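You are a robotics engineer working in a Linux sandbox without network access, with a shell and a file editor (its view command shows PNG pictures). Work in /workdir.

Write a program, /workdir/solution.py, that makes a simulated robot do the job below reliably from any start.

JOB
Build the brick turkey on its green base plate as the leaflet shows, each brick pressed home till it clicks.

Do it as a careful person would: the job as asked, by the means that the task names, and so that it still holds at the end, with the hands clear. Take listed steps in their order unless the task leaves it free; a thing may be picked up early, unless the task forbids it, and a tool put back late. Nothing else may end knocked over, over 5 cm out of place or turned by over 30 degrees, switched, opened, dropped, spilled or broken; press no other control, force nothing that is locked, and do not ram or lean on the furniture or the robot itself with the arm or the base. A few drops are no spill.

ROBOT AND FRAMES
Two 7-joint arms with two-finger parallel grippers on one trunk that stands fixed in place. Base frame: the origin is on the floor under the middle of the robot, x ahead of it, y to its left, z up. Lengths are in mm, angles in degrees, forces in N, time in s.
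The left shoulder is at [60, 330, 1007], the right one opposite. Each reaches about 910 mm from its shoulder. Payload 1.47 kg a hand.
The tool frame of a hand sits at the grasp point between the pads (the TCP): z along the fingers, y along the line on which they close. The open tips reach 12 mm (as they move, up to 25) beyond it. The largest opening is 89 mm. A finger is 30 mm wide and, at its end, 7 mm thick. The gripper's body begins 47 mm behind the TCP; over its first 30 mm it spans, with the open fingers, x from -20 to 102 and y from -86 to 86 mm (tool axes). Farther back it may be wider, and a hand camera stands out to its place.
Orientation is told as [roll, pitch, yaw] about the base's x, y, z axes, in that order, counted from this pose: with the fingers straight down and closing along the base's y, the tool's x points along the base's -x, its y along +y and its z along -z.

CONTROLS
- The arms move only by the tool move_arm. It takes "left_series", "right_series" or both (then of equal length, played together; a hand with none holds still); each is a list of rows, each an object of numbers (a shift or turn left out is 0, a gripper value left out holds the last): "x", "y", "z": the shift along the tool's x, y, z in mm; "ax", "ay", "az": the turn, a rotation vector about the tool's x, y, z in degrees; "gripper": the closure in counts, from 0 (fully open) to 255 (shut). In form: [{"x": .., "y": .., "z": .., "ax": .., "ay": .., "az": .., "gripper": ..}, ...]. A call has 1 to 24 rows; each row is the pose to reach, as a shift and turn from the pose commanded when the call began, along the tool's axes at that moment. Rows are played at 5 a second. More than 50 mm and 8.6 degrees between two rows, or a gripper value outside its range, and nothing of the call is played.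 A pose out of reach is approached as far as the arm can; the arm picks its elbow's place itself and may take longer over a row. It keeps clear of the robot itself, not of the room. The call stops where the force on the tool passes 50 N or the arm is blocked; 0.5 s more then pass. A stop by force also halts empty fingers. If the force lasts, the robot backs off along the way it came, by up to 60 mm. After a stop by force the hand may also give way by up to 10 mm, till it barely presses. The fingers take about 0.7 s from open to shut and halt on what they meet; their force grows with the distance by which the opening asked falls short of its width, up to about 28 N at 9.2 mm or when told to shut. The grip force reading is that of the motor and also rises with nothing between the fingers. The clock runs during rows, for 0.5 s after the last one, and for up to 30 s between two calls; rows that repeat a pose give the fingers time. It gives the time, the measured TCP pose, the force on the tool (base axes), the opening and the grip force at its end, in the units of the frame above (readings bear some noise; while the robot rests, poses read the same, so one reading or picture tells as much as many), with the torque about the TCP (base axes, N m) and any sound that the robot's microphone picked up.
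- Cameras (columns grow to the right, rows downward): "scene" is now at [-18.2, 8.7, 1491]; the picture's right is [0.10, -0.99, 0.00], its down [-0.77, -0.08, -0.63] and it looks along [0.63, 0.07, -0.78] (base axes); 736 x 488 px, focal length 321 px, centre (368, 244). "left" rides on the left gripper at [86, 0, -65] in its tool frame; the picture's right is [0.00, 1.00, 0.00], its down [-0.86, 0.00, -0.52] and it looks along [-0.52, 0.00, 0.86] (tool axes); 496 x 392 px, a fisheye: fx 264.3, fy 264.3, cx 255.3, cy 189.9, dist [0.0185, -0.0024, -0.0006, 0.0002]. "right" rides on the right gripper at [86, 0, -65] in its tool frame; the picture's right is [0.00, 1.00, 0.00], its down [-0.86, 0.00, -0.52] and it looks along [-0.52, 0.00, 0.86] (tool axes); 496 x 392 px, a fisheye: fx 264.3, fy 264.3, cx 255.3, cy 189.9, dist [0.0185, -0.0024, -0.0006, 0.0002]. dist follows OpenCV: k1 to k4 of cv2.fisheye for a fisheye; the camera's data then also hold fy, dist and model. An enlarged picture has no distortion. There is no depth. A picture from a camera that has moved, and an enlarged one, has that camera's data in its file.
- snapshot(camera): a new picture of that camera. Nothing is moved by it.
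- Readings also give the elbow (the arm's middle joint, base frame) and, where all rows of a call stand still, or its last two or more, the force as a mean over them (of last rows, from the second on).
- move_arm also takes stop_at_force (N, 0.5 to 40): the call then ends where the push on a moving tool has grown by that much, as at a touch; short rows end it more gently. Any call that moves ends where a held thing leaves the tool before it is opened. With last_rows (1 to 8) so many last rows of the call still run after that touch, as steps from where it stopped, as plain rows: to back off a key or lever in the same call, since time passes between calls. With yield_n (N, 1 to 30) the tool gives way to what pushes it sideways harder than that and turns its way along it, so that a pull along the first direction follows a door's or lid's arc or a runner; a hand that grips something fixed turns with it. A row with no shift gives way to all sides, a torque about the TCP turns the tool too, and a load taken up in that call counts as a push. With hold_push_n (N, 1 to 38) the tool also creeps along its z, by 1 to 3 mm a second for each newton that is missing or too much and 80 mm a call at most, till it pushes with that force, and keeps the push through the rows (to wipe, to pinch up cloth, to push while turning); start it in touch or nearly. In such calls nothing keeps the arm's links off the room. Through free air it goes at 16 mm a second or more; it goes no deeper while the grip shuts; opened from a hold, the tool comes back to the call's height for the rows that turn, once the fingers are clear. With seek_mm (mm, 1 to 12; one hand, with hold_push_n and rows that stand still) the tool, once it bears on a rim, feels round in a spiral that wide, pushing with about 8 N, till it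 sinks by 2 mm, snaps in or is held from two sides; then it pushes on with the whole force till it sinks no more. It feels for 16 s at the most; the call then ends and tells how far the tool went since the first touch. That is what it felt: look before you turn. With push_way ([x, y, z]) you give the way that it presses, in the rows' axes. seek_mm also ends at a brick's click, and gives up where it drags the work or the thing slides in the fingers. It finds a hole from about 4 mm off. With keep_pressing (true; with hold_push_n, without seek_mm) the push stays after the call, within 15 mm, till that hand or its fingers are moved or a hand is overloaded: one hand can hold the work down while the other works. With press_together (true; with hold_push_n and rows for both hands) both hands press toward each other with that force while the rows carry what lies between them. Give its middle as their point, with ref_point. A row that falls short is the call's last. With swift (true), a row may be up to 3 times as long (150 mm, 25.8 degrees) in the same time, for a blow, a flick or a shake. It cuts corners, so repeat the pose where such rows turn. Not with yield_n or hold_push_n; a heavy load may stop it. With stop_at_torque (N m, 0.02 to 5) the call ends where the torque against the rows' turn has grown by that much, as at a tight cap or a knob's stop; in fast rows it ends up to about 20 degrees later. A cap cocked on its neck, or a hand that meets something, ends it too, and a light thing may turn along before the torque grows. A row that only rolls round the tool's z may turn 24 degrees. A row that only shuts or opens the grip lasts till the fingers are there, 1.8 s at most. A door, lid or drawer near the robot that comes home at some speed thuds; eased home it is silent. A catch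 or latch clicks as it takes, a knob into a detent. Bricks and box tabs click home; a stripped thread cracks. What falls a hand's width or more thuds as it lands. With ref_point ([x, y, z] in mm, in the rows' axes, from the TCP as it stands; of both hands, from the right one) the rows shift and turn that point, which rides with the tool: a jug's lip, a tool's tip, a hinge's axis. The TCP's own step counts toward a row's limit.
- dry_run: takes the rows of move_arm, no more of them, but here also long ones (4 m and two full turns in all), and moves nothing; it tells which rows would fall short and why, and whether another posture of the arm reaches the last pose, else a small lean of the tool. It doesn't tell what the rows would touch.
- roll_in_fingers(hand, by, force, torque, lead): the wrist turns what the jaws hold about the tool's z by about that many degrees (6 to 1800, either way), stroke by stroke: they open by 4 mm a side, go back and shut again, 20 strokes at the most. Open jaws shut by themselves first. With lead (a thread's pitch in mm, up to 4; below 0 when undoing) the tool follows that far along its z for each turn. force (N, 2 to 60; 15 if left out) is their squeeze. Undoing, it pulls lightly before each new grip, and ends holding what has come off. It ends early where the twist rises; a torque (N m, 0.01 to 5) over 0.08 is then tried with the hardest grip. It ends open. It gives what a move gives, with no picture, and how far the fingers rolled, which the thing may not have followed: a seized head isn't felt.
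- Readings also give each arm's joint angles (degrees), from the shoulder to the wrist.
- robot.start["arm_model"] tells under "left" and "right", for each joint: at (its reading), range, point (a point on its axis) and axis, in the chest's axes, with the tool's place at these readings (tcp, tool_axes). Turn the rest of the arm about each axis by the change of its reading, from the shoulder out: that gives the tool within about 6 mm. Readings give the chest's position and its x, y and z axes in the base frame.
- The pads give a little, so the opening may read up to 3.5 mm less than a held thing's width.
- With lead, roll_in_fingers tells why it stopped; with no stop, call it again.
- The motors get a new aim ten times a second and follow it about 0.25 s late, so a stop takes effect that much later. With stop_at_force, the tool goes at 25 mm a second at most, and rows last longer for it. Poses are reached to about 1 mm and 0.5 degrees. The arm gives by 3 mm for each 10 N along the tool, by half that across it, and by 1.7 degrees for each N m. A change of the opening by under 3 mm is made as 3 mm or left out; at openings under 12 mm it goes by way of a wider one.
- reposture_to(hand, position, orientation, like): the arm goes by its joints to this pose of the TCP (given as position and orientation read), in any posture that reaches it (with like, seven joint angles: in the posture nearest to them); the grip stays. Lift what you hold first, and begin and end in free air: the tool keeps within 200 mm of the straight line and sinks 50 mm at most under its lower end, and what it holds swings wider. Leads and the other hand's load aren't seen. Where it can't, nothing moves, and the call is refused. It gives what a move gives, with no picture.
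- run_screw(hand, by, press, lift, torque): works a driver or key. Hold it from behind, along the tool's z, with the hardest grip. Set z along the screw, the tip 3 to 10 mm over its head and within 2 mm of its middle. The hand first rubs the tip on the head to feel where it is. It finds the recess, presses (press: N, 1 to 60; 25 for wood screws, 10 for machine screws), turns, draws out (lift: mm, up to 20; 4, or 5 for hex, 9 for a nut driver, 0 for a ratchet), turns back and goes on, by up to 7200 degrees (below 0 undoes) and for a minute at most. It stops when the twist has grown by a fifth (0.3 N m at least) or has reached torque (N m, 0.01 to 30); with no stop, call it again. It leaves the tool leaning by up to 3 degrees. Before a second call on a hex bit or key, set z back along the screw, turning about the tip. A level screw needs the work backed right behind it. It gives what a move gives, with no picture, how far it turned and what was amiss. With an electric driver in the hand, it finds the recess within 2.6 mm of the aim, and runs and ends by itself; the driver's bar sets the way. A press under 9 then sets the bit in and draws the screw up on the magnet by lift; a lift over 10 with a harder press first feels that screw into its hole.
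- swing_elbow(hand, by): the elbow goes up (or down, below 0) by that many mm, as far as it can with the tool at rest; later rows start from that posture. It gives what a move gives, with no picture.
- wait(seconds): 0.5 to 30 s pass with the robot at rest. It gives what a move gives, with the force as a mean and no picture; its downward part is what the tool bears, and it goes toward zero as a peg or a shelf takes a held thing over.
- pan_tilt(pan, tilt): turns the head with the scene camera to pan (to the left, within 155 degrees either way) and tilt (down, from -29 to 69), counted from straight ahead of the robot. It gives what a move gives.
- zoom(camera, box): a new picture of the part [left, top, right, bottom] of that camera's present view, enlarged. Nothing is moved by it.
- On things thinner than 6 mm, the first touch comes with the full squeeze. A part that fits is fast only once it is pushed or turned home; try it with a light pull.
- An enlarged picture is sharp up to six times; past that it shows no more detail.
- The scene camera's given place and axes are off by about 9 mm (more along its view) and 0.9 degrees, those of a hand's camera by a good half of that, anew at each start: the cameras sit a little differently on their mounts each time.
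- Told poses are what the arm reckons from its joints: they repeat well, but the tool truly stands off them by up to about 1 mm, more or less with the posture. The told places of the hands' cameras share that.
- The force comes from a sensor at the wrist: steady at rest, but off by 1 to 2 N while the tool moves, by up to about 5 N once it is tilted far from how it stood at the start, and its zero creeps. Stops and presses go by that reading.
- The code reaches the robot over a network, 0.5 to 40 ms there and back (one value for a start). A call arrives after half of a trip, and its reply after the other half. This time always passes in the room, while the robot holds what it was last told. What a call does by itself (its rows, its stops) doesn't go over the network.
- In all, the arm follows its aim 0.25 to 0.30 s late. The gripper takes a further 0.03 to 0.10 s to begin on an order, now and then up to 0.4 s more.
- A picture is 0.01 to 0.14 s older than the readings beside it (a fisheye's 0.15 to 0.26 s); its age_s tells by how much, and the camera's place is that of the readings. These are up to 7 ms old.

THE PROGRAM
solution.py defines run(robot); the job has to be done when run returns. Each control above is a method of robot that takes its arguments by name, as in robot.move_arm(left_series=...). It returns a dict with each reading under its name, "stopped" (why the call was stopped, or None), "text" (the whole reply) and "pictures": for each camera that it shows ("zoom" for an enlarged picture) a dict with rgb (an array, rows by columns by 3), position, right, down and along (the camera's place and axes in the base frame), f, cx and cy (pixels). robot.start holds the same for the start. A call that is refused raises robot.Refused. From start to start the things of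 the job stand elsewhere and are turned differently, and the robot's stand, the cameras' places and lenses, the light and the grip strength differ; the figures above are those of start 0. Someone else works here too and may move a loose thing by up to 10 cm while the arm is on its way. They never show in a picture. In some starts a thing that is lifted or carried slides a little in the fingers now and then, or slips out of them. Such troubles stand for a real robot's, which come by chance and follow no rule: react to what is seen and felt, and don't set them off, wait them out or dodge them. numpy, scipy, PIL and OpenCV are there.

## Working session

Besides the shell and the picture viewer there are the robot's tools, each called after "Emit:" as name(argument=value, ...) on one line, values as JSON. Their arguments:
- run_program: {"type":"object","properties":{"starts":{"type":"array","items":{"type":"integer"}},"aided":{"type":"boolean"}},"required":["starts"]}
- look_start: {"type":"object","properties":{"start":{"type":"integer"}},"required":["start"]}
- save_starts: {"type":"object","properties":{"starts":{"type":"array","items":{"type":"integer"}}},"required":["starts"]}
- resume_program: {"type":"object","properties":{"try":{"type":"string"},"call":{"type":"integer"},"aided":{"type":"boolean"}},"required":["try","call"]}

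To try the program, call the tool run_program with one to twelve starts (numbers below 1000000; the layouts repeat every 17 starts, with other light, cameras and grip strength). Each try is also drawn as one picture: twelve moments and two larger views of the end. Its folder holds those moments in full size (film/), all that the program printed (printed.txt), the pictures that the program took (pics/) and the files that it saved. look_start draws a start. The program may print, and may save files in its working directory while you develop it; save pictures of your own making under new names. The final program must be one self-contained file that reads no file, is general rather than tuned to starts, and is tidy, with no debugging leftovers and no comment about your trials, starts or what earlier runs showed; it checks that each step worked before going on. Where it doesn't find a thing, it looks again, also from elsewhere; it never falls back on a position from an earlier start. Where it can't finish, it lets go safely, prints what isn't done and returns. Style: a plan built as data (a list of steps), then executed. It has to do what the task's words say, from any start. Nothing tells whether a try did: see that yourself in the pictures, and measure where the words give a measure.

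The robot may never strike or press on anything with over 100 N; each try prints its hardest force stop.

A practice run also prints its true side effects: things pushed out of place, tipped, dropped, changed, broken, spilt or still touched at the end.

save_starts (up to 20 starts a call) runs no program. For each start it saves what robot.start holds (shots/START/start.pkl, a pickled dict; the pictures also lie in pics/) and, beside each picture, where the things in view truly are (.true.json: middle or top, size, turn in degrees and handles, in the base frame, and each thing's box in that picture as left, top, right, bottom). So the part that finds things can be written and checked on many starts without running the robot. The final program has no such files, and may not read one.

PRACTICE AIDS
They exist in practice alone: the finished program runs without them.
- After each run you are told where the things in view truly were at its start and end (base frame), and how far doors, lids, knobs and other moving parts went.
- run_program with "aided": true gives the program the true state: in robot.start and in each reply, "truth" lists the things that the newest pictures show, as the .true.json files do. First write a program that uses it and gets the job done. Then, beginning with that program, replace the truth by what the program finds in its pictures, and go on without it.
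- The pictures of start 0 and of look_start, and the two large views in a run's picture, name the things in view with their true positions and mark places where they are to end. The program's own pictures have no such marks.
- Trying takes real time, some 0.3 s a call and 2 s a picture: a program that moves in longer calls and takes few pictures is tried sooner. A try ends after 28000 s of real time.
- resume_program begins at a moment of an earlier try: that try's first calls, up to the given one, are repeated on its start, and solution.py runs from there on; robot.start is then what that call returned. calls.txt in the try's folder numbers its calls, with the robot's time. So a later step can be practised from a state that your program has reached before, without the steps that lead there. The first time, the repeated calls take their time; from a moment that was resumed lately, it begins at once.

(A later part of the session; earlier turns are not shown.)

Emit:
run_program(starts=[62,18,63,64,65,66,67,68,69,70,71,72])

```text
start 62: the program ran to its end; ended at 558 s after 377 calls; force stops 0; side effects: none; picture: runs/029_start62/film.png
truly, at the start (base frame, mm): green base plate middle [624.0, 136.0, 753.0], turned 133.0 degrees; orange two-by-four building plate middle [696.0, 391.0, 753.0], turned -78.0 degrees; brown two-by-four brick middle [490.0, 219.0, 760.0], turned 72.0 degrees; brown two-by-four brick middle [622.0, -260.0, 760.0], turned 18.0 degrees; red two-by-three brick middle [666.0, -167.0, 760.0], turned 25.0 degrees; red two-by-three brick middle [705.0, 315.0, 760.0], turned -41.0 degrees; brown two-by-four brick middle [580.0, -4.0, 760.0], turned -30.0 degrees; orange two-by-four brick middle [472.0, -160.0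, 760.0], turned -75.0 degrees; orange two-by-four brick middle [545.0, 365.0, 760.0], turned 84.0 degrees; yellow two-by-four brick middle [530.0, 539.0, 758.0], turned -111.0 degrees; yellow two-by-two sloped brick middle [447.0, 43.0, 757.0], turned 74.0 degrees; yellow two-by-two sloped brick middle [641.0, 324.0, 760.0], turned 92.0 degrees; red two-by-two brick middle [700.0, 475.0, 760.0], turned 107.0 degrees; yellow two-by-three building plate middle [665.0, 603.0, 745.0], turned -53.0 degrees; brown two-by-two brick middle [641.0, 256.0, 760.0], turned 90.0 degrees; black round brick middle [586.0, 282.0, 760.0], turned -158.0 degrees
truly, at the end (base frame, mm): green base plate middle [555.0, 76.0, 753.0], turned 134.0 degrees; orange two-by-four building plate middle [578.0, 98.0, 760.0], turned -46.0 degrees; brown two-by-four brick middle [555.0, 76.0, 766.0], turned 134.0 degrees; brown two-by-four brick middle [555.0, 76.0, 785.0], turned -46.0 degrees; red two-by-three brick middle [516.0, 72.0, 785.0], turned 134.0 degrees; red two-by-three brick middle [549.0, 37.0, 785.0], turned -46.0 degrees; brown two-by-four brick middle [532.0, 54.0, 766.0], turned -46.0 degrees; orange two-by-four brick middle [554.0, 31.0, 805.0], turned -46.0 degrees; orange two-by-four brick middle [510.0, 78.0, 804.0], turned 134.0 degrees; yellow two-by-four brick middle [532.0, 54.0, 824.0], turned 134.0 degrees; yellow two-by-two sloped brick middle [499.0, 89.0, 824.0], turned 134.0 degrees; yellow two-by-two sloped brick middle [565.0, 20.0, 824.0], turned -46.0 degrees; red two-by-two brick middle [555.0, 76.0, 805.0], turned 134.0 degrees; yellow two-by-three building plate middle [561.0, 82.0, 817.0], turned -136.0 degrees; brown two-by-two brick middle [556.0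, 76.0, 830.0], turned 44.0 degrees; black round brick middle [556.0, 76.0, 849.0], turned -136.0 degrees
step 2 (orange 2x4 plate): the brick sits in its place, but no click was heard
The turkey is built.

start 18: the program ran to its end; ended at 648 s after 400 calls; force stops 0; side effects: none; picture: runs/029_start18/film.png
truly, at the start (base frame, mm): green base plate middle [721.0, 75.0, 753.0], turned 104.0 degrees; orange two-by-four building plate middle [559.0, 377.0, 753.0], turned 89.0 degrees; brown two-by-four brick middle [498.0, 129.0, 759.0], turned 137.0 degrees; brown two-by-four brick middle [615.0, -291.0, 757.0], turned 117.0 degrees; red two-by-three brick middle [577.0, -131.0, 760.0], turned 106.0 degrees; red two-by-three brick middle [710.0, 404.0, 760.0], turned -168.0 degrees; brown two-by-four brick middle [625.0, -25.0, 760.0], turned 93.0 degrees; orange two-by-four brick middle [707.0, -108.0, 760.0], turned 145.0 degrees; orange two-by-four brick middle [624.0, 362.0, 760.0], turned 88.0 degrees; yellow two-by-four brick middle [748.0, 488.0, 760.0], turned -3.0 degrees; yellow two-by-two sloped brick middle [494.0, 245.0, 756.0], turned -1.0 degrees; yellow two-by-two sloped brick middle [783.0, 308.0, 760.0], turned -118.0 degrees; red two-by-two brick middle [692.0, 575.0, 752.0], turned -82.0 degrees; yellow two-by-three building plate middle [539.0, 513.0, 753.0], turned -136.0 degrees; brown two-by-two brick middle [691.0, 256.0, 760.0], turned 90.0 degrees; black round brick middle [641.0, 264.0, 760.0], turned 42.0 degrees
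truly, at the end (base frame, mm): green base plate middle [596.0, 11.0, 753.0], turned 107.0 degrees; orange two-by-four building plate middle [627.0, 21.0, 760.0], turned 107.0 degrees; brown two-by-four brick middle [596.0, 11.0, 766.0], turned 107.0 degrees; brown two-by-four brick middle [566.0, 2.0, 766.0], turned 107.0 degrees; red two-by-three brick middle [572.0, -21.0, 785.0], turned 107.0 degrees; red two-by-three brick middle [559.0, 25.0, 785.0], turned 107.0 degrees; brown two-by-four brick middle [596.0, 11.0, 785.0], turned 107.0 degrees; orange two-by-four brick middle [575.0, -28.0, 805.0], turned 107.0 degrees; orange two-by-four brick middle [557.0, 33.0, 804.0], turned 107.0 degrees; yellow two-by-four brick middle [566.0, 2.0, 824.0], turned -73.0 degrees; yellow two-by-two sloped brick middle [579.0, -44.0, 824.0], turned -73.0 degrees; yellow two-by-two sloped brick middle [552.0, 48.0, 824.0], turned 107.0 degrees; red two-by-two brick middle [596.0, 11.0, 805.0], turned -74.0 degrees; yellow two-by-three building plate middle [604.0, 14.0, 817.0], turned -164.0 degrees; brown two-by-two brick middle [597.0, 11.0, 830.0], turned 107.0 degrees; black round brick middle [597.0, 11.0, 849.0], turned 17.0 degrees
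[208 #128] step 3 (brown 2x4 brick): the brown 2x4 brick isn't where it was
The turkey is built.

start 63: the program ran to its end; ended at 647 s after 400 calls; force stops 0; side effects: none; picture: runs/029_start63/film.png
truly, at the start (base frame, mm): green base plate middle [687.0, -89.0, 753.0], turned -134.0 degrees; orange two-by-four building plate middle [559.0, 177.0, 753.0], turned 89.0 degrees; brown two-by-four brick middle [493.0, -242.0, 757.0], turned -72.0 degrees; brown two-by-four brick middle [684.0, -422.0, 760.0], turned 72.0 degrees; red two-by-three brick middle [681.0, -304.0, 760.0], turned -119.0 degrees; red two-by-three brick middle [697.0, 110.0, 760.0], turned -15.0 degrees; brown two-by-four brick middle [664.0, -221.0, 760.0], turned 10.0 degrees; orange two-by-four brick middle [512.0, -334.0, 760.0], turned 39.0 degrees; orange two-by-four brick middle [624.0, 162.0, 760.0], turned 88.0 degrees; yellow two-by-four brick middle [568.0, 396.0, 752.0], turned 10.0 degrees; yellow two-by-two sloped brick middle [531.0, -10.0, 760.0], turned 88.0 degrees; yellow two-by-two sloped brick middle [777.0, 151.0, 760.0], turned 120.0 degrees; red two-by-two brick middle [790.0, 297.0, 760.0], turned 138.0 degrees; yellow two-by-three building plate middle [555.0, 273.0, 753.0], turned -91.0 degrees; brown two-by-two brick middle [725.0, 56.0, 760.0], turned -71.0 degrees; black round brick middle [623.0, 76.0, 760.0], turned -92.0 degrees
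truly, at the end (base frame, mm): green base plate middle [576.0, -30.0, 753.0], turned -134.0 degrees; orange two-by-four building plate middle [599.0, -52.0, 760.0], turned 46.0 degrees; brown two-by-four brick middle [576.0, -30.0, 785.0], turned -134.0 degrees; brown two-by-four brick middle [576.0, -30.0, 766.0], turned 46.0 degrees; red two-by-three brick middle [536.0, -24.0, 785.0], turned 46.0 degrees; red two-by-three brick middle [570.0, 10.0, 785.0], turned 46.0 degrees; brown two-by-four brick middle [553.0, -7.0, 766.0], turned 46.0 degrees; orange two-by-four brick middle [576.0, 16.0, 805.0], turned 46.0 degrees; orange two-by-four brick middle [531.0, -30.0, 805.0], turned 46.0 degrees; yellow two-by-four brick middle [553.0, -7.0, 824.0], turned 46.0 degrees; yellow two-by-two sloped brick middle [520.0, -41.0, 824.0], turned -135.0 degrees; yellow two-by-two sloped brick middle [587.0, 27.0, 824.0], turned 45.0 degrees; red two-by-two brick middle [576.0, -30.0, 805.0], turned 136.0 degrees; yellow two-by-three building plate middle [582.0, -35.0, 817.0], turned -44.0 degrees; brown two-by-two brick middle [576.0, -30.0, 830.0], turned -44.0 degrees; black round brick middle [576.0, -30.0, 849.0], turned 136.0 degrees
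[401 #250] step 7 (yellow sloped brick): the yellow sloped brick isn't where it was
The turkey is built.

start 64: the program ran to its end; ended at 611 s after 392 calls; force stops 0; side effects: none; picture: runs/029_start64/film.png
truly, at the start (base frame, mm): green base plate middle [659.0, -85.0, 753.0], turned 61.0 degrees; orange two-by-four building plate middle [740.0, 133.0, 753.0], turned -171.0 degrees; brown two-by-four brick middle [526.0, -91.0, 760.0], turned -4.0 degrees; brown two-by-four brick middle [582.0, -438.0, 760.0], turned 84.0 degrees; red two-by-three brick middle [498.0, -323.0, 760.0], turned 111.0 degrees; red two-by-three brick middle [680.0, 213.0, 760.0], turned 119.0 degrees; brown two-by-four brick middle [534.0, -199.0, 760.0], turned -15.0 degrees; orange two-by-four brick middle [668.0, -278.0, 760.0], turned -33.0 degrees; orange two-by-four brick middle [647.0, 130.0, 760.0], turned 144.0 degrees; yellow two-by-four brick middle [722.0, 298.0, 760.0], turned -82.0 degrees; yellow two-by-two sloped brick middle [516.0, 27.0, 760.0], turned 153.0 degrees; yellow two-by-two sloped brick middle [466.0, 160.0, 760.0], turned 45.0 degrees; red two-by-two brick middle [577.0, 238.0, 760.0], turned -36.0 degrees; yellow two-by-three building plate middle [516.0, 350.0, 750.0], turned 52.0 degrees; brown two-by-two brick middle [641.0, 56.0, 760.0], turned 90.0 degrees; black round brick middle [573.0, 76.0, 760.0], turned -92.0 degrees
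truly, at the end (base frame, mm): green base plate middle [566.0, -51.0, 753.0], turned 56.0 degrees; orange two-by-four building plate middle [593.0, -69.0, 760.0], turned -124.0 degrees; brown two-by-four brick middle [540.0, -33.0, 766.0], turned 56.0 degrees; brown two-by-four brick middle [566.0, -51.0, 785.0], turned 56.0 degrees; red two-by-three brick middle [527.0, -53.0, 785.0], turned -124.0 degrees; red two-by-three brick middle [553.0, -13.0, 785.0], turned 56.0 degrees; brown two-by-four brick middle [566.0, -51.0, 766.0], turned -124.0 degrees; orange two-by-four brick middle [522.0, -60.0, 805.0], turned 56.0 degrees; orange two-by-four brick middle [558.0, -7.0, 805.0], turned 56.0 degrees; yellow two-by-four brick middle [540.0, -33.0, 824.0], turned -124.0 degrees; yellow two-by-two sloped brick middle [567.0, 7.0, 824.0], turned 56.0 degrees; yellow two-by-two sloped brick middle [513.0, -73.0, 824.0], turned -124.0 degrees; red two-by-two brick middle [566.0, -51.0, 805.0], turned -34.0 degrees; yellow two-by-three building plate middle [573.0, -55.0, 817.0], turned -34.0 degrees; brown two-by-two brick middle [566.0, -51.0, 830.0], turned 56.0 degrees; black round brick middle [567.0, -51.0, 849.0], turned 146.0 degrees
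[149 #93] step 3 (brown 2x4 brick): the brown 2x4 brick isn't where it was
The turkey is built.

start 65: the program ran to its end; ended at 562 s after 373 calls; force stops 0; side effects: none; picture: runs/029_start65/film.png
truly, at the start (base frame, mm): green base plate middle [585.0, 81.0, 753.0], turned -98.0 degrees; orange two-by-four building plate middle [560.0, 339.0, 753.0], turned 77.0 degrees; brown two-by-four brick middle [432.0, 18.0, 760.0], turned -57.0 degrees; brown two-by-four brick middle [464.0, -337.0, 757.0], turned 175.0 degrees; red two-by-three brick middle [592.0, -131.0, 760.0], turned 54.0 degrees; red two-by-three brick middle [661.0, 371.0, 760.0], turned -170.0 degrees; brown two-by-four brick middle [545.0, -46.0, 760.0], turned -81.0 degrees; orange two-by-four brick middle [459.0, -196.0, 760.0], turned 99.0 degrees; orange two-by-four brick middle [507.0, 311.0, 760.0], turned 88.0 degrees; yellow two-by-four brick middle [568.0, 544.0, 752.0], turned -50.0 degrees; yellow two-by-two sloped brick middle [480.0, 242.0, 760.0], turned -174.0 degrees; yellow two-by-two sloped brick middle [582.0, 263.0, 760.0], turned 86.0 degrees; red two-by-two brick middle [425.0, 537.0, 752.0], turned 170.0 degrees; yellow two-by-three building plate middle [492.0, 442.0, 753.0], turned 27.0 degrees; brown two-by-two brick middle [574.0, 204.0, 760.0], turned 90.0 degrees; black round brick middle [506.0, 193.0, 760.0], turned 179.0 degrees
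truly, at the end (base frame, mm): green base plate middle [553.0, 76.0, 753.0], turned -98.0 degrees; orange two-by-four building plate middle [585.0, 71.0, 760.0], turned 82.0 degrees; brown two-by-four brick middle [521.0, 80.0, 766.0], turned -98.0 degrees; brown two-by-four brick middle [553.0, 76.0, 785.0], turned 82.0 degrees; red two-by-three brick middle [518.0, 57.0, 785.0], turned 82.0 degrees; red two-by-three brick middle [525.0, 104.0, 785.0], turned -98.0 degrees; brown two-by-four brick middle [553.0, 76.0, 766.0], turned -98.0 degrees; orange two-by-four brick middle [526.0, 112.0, 804.0], turned 82.0 degrees; orange two-by-four brick middle [517.0, 49.0, 804.0], turned 82.0 degrees; yellow two-by-four brick middle [522.0, 80.0, 824.0], turned -98.0 degrees; yellow two-by-two sloped brick middle [528.0, 128.0, 824.0], turned 82.0 degrees; yellow two-by-two sloped brick middle [515.0, 33.0, 824.0], turned -98.0 degrees; red two-by-two brick middle [553.0, 76.0, 804.0], turned 172.0 degrees; yellow two-by-three building plate middle [561.0, 75.0, 817.0], turned -8.0 degrees; brown two-by-two brick middle [553.0, 76.0, 830.0], turned 82.0 degrees; black round brick middle [554.0, 76.0, 849.0], turned 82.0 degrees
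[269 #179] step 6 (orange 2x4 brick): stopped in row 8 (right hand): the held thing left the tool; the commanded pose is now the measured one
The turkey is built.

start 66: the program ran to its end; ended at 822 s after 521 calls; force stops 2, the hardest at 50 N; side effects: none; picture: runs/029_start66/film.png
truly, at the start (base frame, mm): green base plate middle [729.0, 89.0, 753.0], turned -20.0 degrees; orange two-by-four building plate middle [607.0, 299.0, 753.0], turned -15.0 degrees; brown two-by-four brick middle [589.0, 8.0, 760.0], turned 151.0 degrees; brown two-by-four brick middle [660.0, -266.0, 760.0], turned -175.0 degrees; red two-by-three brick middle [665.0, -198.0, 760.0], turned 89.0 degrees; red two-by-three brick middle [688.0, 298.0, 760.0], turned 77.0 degrees; brown two-by-four brick middle [701.0, -45.0, 760.0], turned -106.0 degrees; orange two-by-four brick middle [579.0, -180.0, 760.0], turned -84.0 degrees; orange two-by-four brick middle [809.0, 336.0, 760.0], turned 41.0 degrees; yellow two-by-four brick middle [644.0, 411.0, 760.0], turned 159.0 degrees; yellow two-by-two sloped brick middle [562.0, 73.0, 760.0], turned -158.0 degrees; yellow two-by-two sloped brick middle [568.0, 468.0, 760.0], turned -109.0 degrees; red two-by-two brick middle [765.0, 490.0, 756.0], turned -174.0 degrees; yellow two-by-three building plate middle [795.0, 430.0, 753.0], turned 146.0 degrees; brown two-by-two brick middle [741.0, 206.0, 760.0], turned 90.0 degrees; black round brick middle [673.0, 226.0, 760.0], turned -92.0 degrees
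truly, at the end (base frame, mm): green base plate middle [626.0, 8.0, 753.0], turned -4.0 degrees; orange two-by-four building plate middle [628.0, 40.0, 760.0], turned -4.0 degrees; brown two-by-four brick middle [626.0, 8.0, 766.0], turned 176.0 degrees; brown two-by-four brick middle [626.0, 8.0, 785.0], turned 176.0 degrees; red two-by-three brick middle [600.0, -22.0, 785.0], turned -4.0 degrees; red two-by-three brick middle [648.0, -25.0, 785.0], turned 176.0 degrees; brown two-by-four brick middle [624.0, -24.0, 766.0], turned 176.0 degrees; orange two-by-four brick middle [656.0, -26.0, 805.0], turned 176.0 degrees; orange two-by-four brick middle [592.0, -22.0, 804.0], turned -4.0 degrees; yellow two-by-four brick middle [624.0, -24.0, 824.0], turned 176.0 degrees; yellow two-by-two sloped brick middle [576.0, -21.0, 824.0], turned 177.0 degrees; yellow two-by-two sloped brick middle [672.0, -27.0, 824.0], turned -4.0 degrees; red two-by-two brick middle [626.0, 8.0, 804.0], turned 176.0 degrees; yellow two-by-three building plate middle [627.0, 16.0, 817.0], turned 86.0 degrees; brown two-by-two brick middle [626.0, 8.0, 830.0], turned 86.0 degrees; black round brick middle [626.0, 8.0, 849.0], turned -94.0 degrees
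[213 #139] step 3 (brown 2x4 brick): stopped in row 12 (left hand): the held thing left the tool; the commanded pose is now the measured one
[266 #171] step 4 (red 2x3 brick): the fingers met something beside the red 2x3 brick
[290 #183] step 4 (red 2x3 brick): the fingers met something beside the red 2x3 brick
The turkey is built.

start 67: the program ran to its end; ended at 567 s after 369 calls; force stops 0; side effects: none; picture: runs/029_start67/film.png
truly, at the start (base frame, mm): green base plate middle [636.0, 110.0, 753.0], turned -24.0 degrees; orange two-by-four building plate middle [502.0, 387.0, 753.0], turned 156.0 degrees; brown two-by-four brick middle [509.0, -42.0, 760.0], turned -93.0 degrees; brown two-by-four brick middle [665.0, -196.0, 760.0], turned -110.0 degrees; red two-by-three brick middle [648.0, -90.0, 760.0], turned 135.0 degrees; red two-by-three brick middle [666.0, 385.0, 760.0], turned 9.0 degrees; brown two-by-four brick middle [576.0, -11.0, 760.0], turned 32.0 degrees; orange two-by-four brick middle [498.0, -282.0, 760.0], turned 42.0 degrees; orange two-by-four brick middle [743.0, 313.0, 760.0], turned -32.0 degrees; yellow two-by-four brick middle [519.0, 586.0, 752.0], turned 159.0 degrees; yellow two-by-two sloped brick middle [490.0, 65.0, 760.0], turned -145.0 degrees; yellow two-by-two sloped brick middle [648.0, 308.0, 760.0], turned 91.0 degrees; red two-by-two brick middle [643.0, 588.0, 752.0], turned -106.0 degrees; yellow two-by-three building plate middle [489.0, 481.0, 753.0], turned 103.0 degrees; brown two-by-two brick middle [647.0, 239.0, 760.0], turned 89.0 degrees; black round brick middle [579.0, 261.0, 760.0], turned -93.0 degrees
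truly, at the end (base frame, mm): green base plate middle [550.0, 65.0, 753.0], turned -22.0 degrees; orange two-by-four building plate middle [562.0, 95.0, 760.0], turned 158.0 degrees; brown two-by-four brick middle [550.0, 65.0, 766.0], turned -22.0 degrees; brown two-by-four brick middle [550.0, 65.0, 785.0], turned -22.0 degrees; red two-by-three brick middle [516.0, 45.0, 785.0], turned 158.0 degrees; red two-by-three brick middle [560.0, 27.0, 785.0], turned -22.0 degrees; brown two-by-four brick middle [538.0, 36.0, 766.0], turned -22.0 degrees; orange two-by-four brick middle [568.0, 24.0, 804.0], turned 158.0 degrees; orange two-by-four brick middle [508.0, 48.0, 804.0], turned -22.0 degrees; yellow two-by-four brick middle [538.0, 36.0, 824.0], turned 158.0 degrees; yellow two-by-two sloped brick middle [494.0, 54.0, 824.0], turned 158.0 degrees; yellow two-by-two sloped brick middle [582.0, 18.0, 824.0], turned -22.0 degrees; red two-by-two brick middle [550.0, 65.0, 805.0], turned -112.0 degrees; yellow two-by-three building plate middle [553.0, 73.0, 817.0], turned 68.0 degrees; brown two-by-two brick middle [550.0, 65.0, 830.0], turned 68.0 degrees; black round brick middle [550.0, 65.0, 849.0], turned -112.0 degrees
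The turkey is built.

start 68: the program ran to its end; ended at 581 s after 367 calls; force stops 1, the hardest at 50 N; side effects: none; picture: runs/029_start68/film.png
truly, at the start (base frame, mm): green base plate middle [669.0, 33.0, 753.0], turned -61.0 degrees; orange two-by-four building plate middle [463.0, 248.0, 753.0], turned 171.0 degrees; brown two-by-four brick middle [479.0, 48.0, 760.0], turned -170.0 degrees; brown two-by-four brick middle [654.0, -365.0, 760.0], turned 112.0 degrees; red two-by-three brick middle [670.0, -214.0, 760.0], turned 42.0 degrees; red two-by-three brick middle [702.0, 209.0, 760.0], turned -106.0 degrees; brown two-by-four brick middle [547.0, -69.0, 760.0], turned -49.0 degrees; orange two-by-four brick middle [495.0, -211.0, 760.0], turned -11.0 degrees; orange two-by-four brick middle [583.0, 275.0, 760.0], turned 108.0 degrees; yellow two-by-four brick middle [480.0, 435.0, 758.0], turned -30.0 degrees; yellow two-by-two sloped brick middle [458.0, -26.0, 760.0], turned 26.0 degrees; yellow two-by-two sloped brick middle [743.0, 275.0, 760.0], turned -7.0 degrees; red two-by-two brick middle [589.0, 468.0, 752.0], turned -26.0 degrees; yellow two-by-three building plate middle [720.0, 438.0, 751.0], turned -59.0 degrees; brown two-by-two brick middle [623.0, 172.0, 760.0], turned -18.0 degrees; black round brick middle [573.0, 176.0, 760.0], turned -92.0 degrees
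truly, at the end (base frame, mm): green base plate middle [584.0, 14.0, 753.0], turned -59.0 degrees; orange two-by-four building plate middle [611.0, 30.0, 760.0], turned 121.0 degrees; brown two-by-four brick middle [584.0, 14.0, 785.0], turned 121.0 degrees; brown two-by-four brick middle [556.0, -3.0, 766.0], turned 121.0 degrees; red two-by-three brick middle [568.0, -23.0, 785.0], turned 121.0 degrees; red two-by-three brick middle [544.0, 18.0, 785.0], turned -59.0 degrees; brown two-by-four brick middle [584.0, 14.0, 766.0], turned -59.0 degrees; orange two-by-four brick middle [572.0, -30.0, 805.0], turned -59.0 degrees; orange two-by-four brick middle [540.0, 25.0, 805.0], turned 121.0 degrees; yellow two-by-four brick middle [556.0, -3.0, 824.0], turned -59.0 degrees; yellow two-by-two sloped brick middle [532.0, 38.0, 824.0], turned 121.0 degrees; yellow two-by-two sloped brick middle [581.0, -44.0, 824.0], turned -59.0 degrees; red two-by-two brick middle [584.0, 14.0, 804.0], turned -59.0 degrees; yellow two-by-three building plate middle [591.0, 18.0, 817.0], turned -149.0 degrees; brown two-by-two brick middle [584.0, 14.0, 830.0], turned 31.0 degrees; black round brick middle [584.0, 13.0, 849.0], turned -149.0 degrees
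[482 #306] step 9 (yellow 2x3 plate): stopped in row 5 (left hand): the held thing left the tool; the commanded pose is now the measured one
The turkey is built.

start 69: the program ran to its end; ended at 545 s after 352 calls; force stops 0; side effects: none; picture: runs/029_start69/film.png
truly, at the start (base frame, mm): green base plate middle [721.0, 75.0, 753.0], turned 104.0 degrees; orange two-by-four building plate middle [559.0, 377.0, 753.0], turned 89.0 degrees; brown two-by-four brick middle [498.0, 129.0, 759.0], turned 137.0 degrees; brown two-by-four brick middle [615.0, -291.0, 757.0], turned 117.0 degrees; red two-by-three brick middle [577.0, -131.0, 760.0], turned 106.0 degrees; red two-by-three brick middle [710.0, 404.0, 760.0], turned -168.0 degrees; brown two-by-four brick middle [625.0, -25.0, 760.0], turned 93.0 degrees; orange two-by-four brick middle [707.0, -108.0, 760.0], turned 145.0 degrees; orange two-by-four brick middle [624.0, 362.0, 760.0], turned 88.0 degrees; yellow two-by-four brick middle [748.0, 488.0, 760.0], turned -3.0 degrees; yellow two-by-two sloped brick middle [494.0, 245.0, 756.0], turned -1.0 degrees; yellow two-by-two sloped brick middle [783.0, 308.0, 760.0], turned -118.0 degrees; red two-by-two brick middle [692.0, 575.0, 752.0], turned -82.0 degrees; yellow two-by-three building plate middle [539.0, 513.0, 753.0], turned -136.0 degrees; brown two-by-two brick middle [691.0, 256.0, 760.0], turned 90.0 degrees; black round brick middle [641.0, 264.0, 760.0], turned 42.0 degrees
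truly, at the end (base frame, mm): green base plate middle [598.0, 16.0, 753.0], turned 98.0 degrees; orange two-by-four building plate middle [630.0, 20.0, 760.0], turned 98.0 degrees; brown two-by-four brick middle [598.0, 16.0, 766.0], turned 98.0 degrees; brown two-by-four brick middle [598.0, 16.0, 785.0], turned 98.0 degrees; red two-by-three brick middle [570.0, -13.0, 785.0], turned 98.0 degrees; red two-by-three brick middle [563.0, 35.0, 785.0], turned 98.0 degrees; brown two-by-four brick middle [567.0, 11.0, 766.0], turned 98.0 degrees; orange two-by-four brick middle [571.0, -21.0, 805.0], turned 98.0 degrees; orange two-by-four brick middle [562.0, 43.0, 804.0], turned 98.0 degrees; yellow two-by-four brick middle [567.0, 11.0, 824.0], turned -82.0 degrees; yellow two-by-two sloped brick middle [574.0, -36.0, 824.0], turned -82.0 degrees; yellow two-by-two sloped brick middle [560.0, 59.0, 824.0], turned 98.0 degrees; red two-by-two brick middle [598.0, 16.0, 805.0], turned -172.0 degrees; yellow two-by-three building plate middle [606.0, 17.0, 817.0], turned -172.0 degrees; brown two-by-two brick middle [599.0, 16.0, 830.0], turned 98.0 degrees; black round brick middle [599.0, 16.0, 849.0], turned 8.0 degrees
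The turkey is built.

start 70: the program ran to its end; ended at 530 s after 339 calls; force stops 0; side effects: none; picture: runs/029_start70/film.png
truly, at the start (base frame, mm): green base plate middle [634.0, -4.0, 753.0], turned 148.0 degrees; orange two-by-four building plate middle [459.0, 227.0, 753.0], turned 89.0 degrees; brown two-by-four brick middle [413.0, -189.0, 760.0], turned 99.0 degrees; brown two-by-four brick middle [608.0, -395.0, 760.0], turned 94.0 degrees; red two-by-three brick middle [550.0, -253.0, 760.0], turned 80.0 degrees; red two-by-three brick middle [609.0, 263.0, 760.0], turned 94.0 degrees; brown two-by-four brick middle [584.0, -145.0, 760.0], turned 65.0 degrees; orange two-by-four brick middle [623.0, -299.0, 760.0], turned -159.0 degrees; orange two-by-four brick middle [540.0, 199.0, 760.0], turned -81.0 degrees; yellow two-by-four brick middle [444.0, 451.0, 752.0], turned 32.0 degrees; yellow two-by-two sloped brick middle [410.0, 80.0, 760.0], turned 32.0 degrees; yellow two-by-two sloped brick middle [649.0, 195.0, 760.0], turned -134.0 degrees; red two-by-two brick middle [520.0, 312.0, 760.0], turned -158.0 degrees; yellow two-by-three building plate middle [664.0, 338.0, 753.0], turned -30.0 degrees; brown two-by-two brick middle [591.0, 106.0, 760.0], turned 90.0 degrees; black round brick middle [515.0, 95.0, 760.0], turned 148.0 degrees
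truly, at the end (base frame, mm): green base plate middle [595.0, 2.0, 753.0], turned 141.0 degrees; orange two-by-four building plate middle [615.0, 27.0, 760.0], turned 141.0 degrees; brown two-by-four brick middle [575.0, -22.0, 766.0], turned 141.0 degrees; brown two-by-four brick middle [595.0, 2.0, 766.0], turned 141.0 degrees; red two-by-three brick middle [594.0, -38.0, 785.0], turned 141.0 degrees; red two-by-three brick middle [556.0, -7.0, 785.0], turned 141.0 degrees; brown two-by-four brick middle [595.0, 2.0, 785.0], turned 141.0 degrees; orange two-by-four brick middle [550.0, -2.0, 804.0], turned 141.0 degrees; orange two-by-four brick middle [600.0, -43.0, 805.0], turned 141.0 degrees; yellow two-by-four brick middle [575.0, -22.0, 824.0], turned -39.0 degrees; yellow two-by-two sloped brick middle [612.0, -53.0, 824.0], turned -39.0 degrees; yellow two-by-two sloped brick middle [538.0, 8.0, 824.0], turned 141.0 degrees; red two-by-two brick middle [595.0, 2.0, 805.0], turned -129.0 degrees; yellow two-by-three building plate middle [600.0, 9.0, 817.0], turned 51.0 degrees; brown two-by-two brick middle [595.0, 2.0, 830.0], turned 51.0 degrees; black round brick middle [596.0, 2.0, 849.0], turned 141.0 degrees
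The turkey is built.

start 71: the program ran to its end; ended at 579 s after 366 calls; force stops 1, the hardest at 50 N; side effects: none; picture: runs/029_start71/film.png
truly, at the start (base frame, mm): green base plate middle [599.0, -30.0, 753.0], turned -133.0 degrees; orange two-by-four building plate middle [439.0, 244.0, 753.0], turned -105.0 degrees; brown two-by-four brick middle [415.0, -65.0, 760.0], turned 108.0 degrees; brown two-by-four brick middle [564.0, -363.0, 760.0], turned 23.0 degrees; red two-by-three brick middle [599.0, -207.0, 760.0], turned 165.0 degrees; red two-by-three brick middle [610.0, 178.0, 760.0], turned -58.0 degrees; brown two-by-four brick middle [560.0, -145.0, 760.0], turned -172.0 degrees; orange two-by-four brick middle [632.0, -287.0, 760.0], turned -166.0 degrees; orange two-by-four brick middle [410.0, 330.0, 760.0], turned -164.0 degrees; yellow two-by-four brick middle [542.0, 329.0, 760.0], turned -58.0 degrees; yellow two-by-two sloped brick middle [414.0, 38.0, 760.0], turned -5.0 degrees; yellow two-by-two sloped brick middle [655.0, 252.0, 760.0], turned 40.0 degrees; red two-by-two brick middle [616.0, 357.0, 760.0], turned -103.0 degrees; yellow two-by-three building plate middle [465.0, 420.0, 745.0], turned 84.0 degrees; brown two-by-two brick middle [614.0, 114.0, 760.0], turned 119.0 degrees; black round brick middle [523.0, 99.0, 760.0], turned 143.0 degrees
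truly, at the end (base frame, mm): green base plate middle [595.0, -25.0, 753.0], turned -133.0 degrees; orange two-by-four building plate middle [618.0, -47.0, 760.0], turned -133.0 degrees; brown two-by-four brick middle [571.0, -3.0, 766.0], turned 47.0 degrees; brown two-by-four brick middle [595.0, -25.0, 785.0], turned 47.0 degrees; red two-by-three brick middle [588.0, 14.0, 785.0], turned -133.0 degrees; red two-by-three brick middle [555.0, -21.0, 785.0], turned -133.0 degrees; brown two-by-four brick middle [595.0, -25.0, 766.0], turned -133.0 degrees; orange two-by-four brick middle [550.0, -27.0, 804.0], turned -133.0 degrees; orange two-by-four brick middle [593.0, 20.0, 804.0], turned -133.0 degrees; yellow two-by-four brick middle [572.0, -3.0, 824.0], turned -133.0 degrees; yellow two-by-two sloped brick middle [539.0, -38.0, 824.0], turned -133.0 degrees; yellow two-by-two sloped brick middle [604.0, 32.0, 824.0], turned 47.0 degrees; red two-by-two brick middle [595.0, -25.0, 805.0], turned -133.0 degrees; yellow two-by-three building plate middle [601.0, -30.0, 817.0], turned -43.0 degrees; brown two-by-two brick middle [595.0, -25.0, 830.0], turned 47.0 degrees; black round brick middle [595.0, -25.0, 849.0], turned 47.0 degrees
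[121 #78] step 3 (brown 2x4 brick): the brown 2x4 brick isn't where it was
[317 #199] step 6 (orange 2x4 brick): stopped in row 11 (left hand): the held thing left the tool; the commanded pose is now the measured one
The turkey is built.

start 72: the program ran to its end; ended at 588 s after 365 calls; force stops 0; side effects: none; picture: runs/029_start72/film.png
truly, at the start (base frame, mm): green base plate middle [629.0, -100.0, 753.0], turned 149.0 degrees; orange two-by-four building plate middle [759.0, 131.0, 753.0], turned -7.0 degrees; brown two-by-four brick middle [536.0, -239.0, 760.0], turned 23.0 degrees; brown two-by-four brick middle [588.0, -409.0, 760.0], turned -138.0 degrees; red two-by-three brick middle [515.0, -350.0, 760.0], turned 58.0 degrees; red two-by-three brick middle [726.0, 200.0, 760.0], turned 67.0 degrees; brown two-by-four brick middle [699.0, -224.0, 760.0], turned 167.0 degrees; orange two-by-four brick middle [724.0, -317.0, 760.0], turned 143.0 degrees; orange two-by-four brick middle [624.0, 162.0, 760.0], turned 88.0 degrees; yellow two-by-four brick middle [566.0, 380.0, 752.0], turned 175.0 degrees; yellow two-by-two sloped brick middle [535.0, 39.0, 760.0], turned 119.0 degrees; yellow two-by-two sloped brick middle [525.0, 118.0, 760.0], turned -141.0 degrees; red two-by-two brick middle [671.0, 284.0, 760.0], turned 69.0 degrees; yellow two-by-three building plate middle [526.0, 295.0, 753.0], turned 148.0 degrees; brown two-by-two brick middle [691.0, 56.0, 760.0], turned 90.0 degrees; black round brick middle [596.0, 45.0, 760.0], turned 63.0 degrees
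truly, at the end (base frame, mm): green base plate middle [568.0, -51.0, 753.0], turned 155.0 degrees; orange two-by-four building plate middle [582.0, -22.0, 760.0], turned -25.0 degrees; brown two-by-four brick middle [555.0, -80.0, 766.0], turned -25.0 degrees; brown two-by-four brick middle [568.0, -51.0, 785.0], turned -25.0 degrees; red two-by-three brick middle [577.0, -90.0, 785.0], turned 155.0 degrees; red two-by-three brick middle [533.0, -70.0, 785.0], turned 155.0 degrees; brown two-by-four brick middle [568.0, -51.0, 766.0], turned 155.0 degrees; orange two-by-four brick middle [584.0, -94.0, 805.0], turned 155.0 degrees; orange two-by-four brick middle [526.0, -67.0, 804.0], turned 155.0 degrees; yellow two-by-four brick middle [555.0, -80.0, 824.0], turned 155.0 degrees; yellow two-by-two sloped brick middle [598.0, -100.0, 824.0], turned -25.0 degrees; yellow two-by-two sloped brick middle [511.0, -60.0, 824.0], turned 155.0 degrees; red two-by-two brick middle [568.0, -51.0, 805.0], turned 155.0 degrees; yellow two-by-three building plate middle [572.0, -44.0, 817.0], turned -115.0 degrees; brown two-by-two brick middle [568.0, -51.0, 830.0], turned 65.0 degrees; black round brick middle [569.0, -51.0, 849.0], turned 65.0 degrees
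The turkey is built.
```

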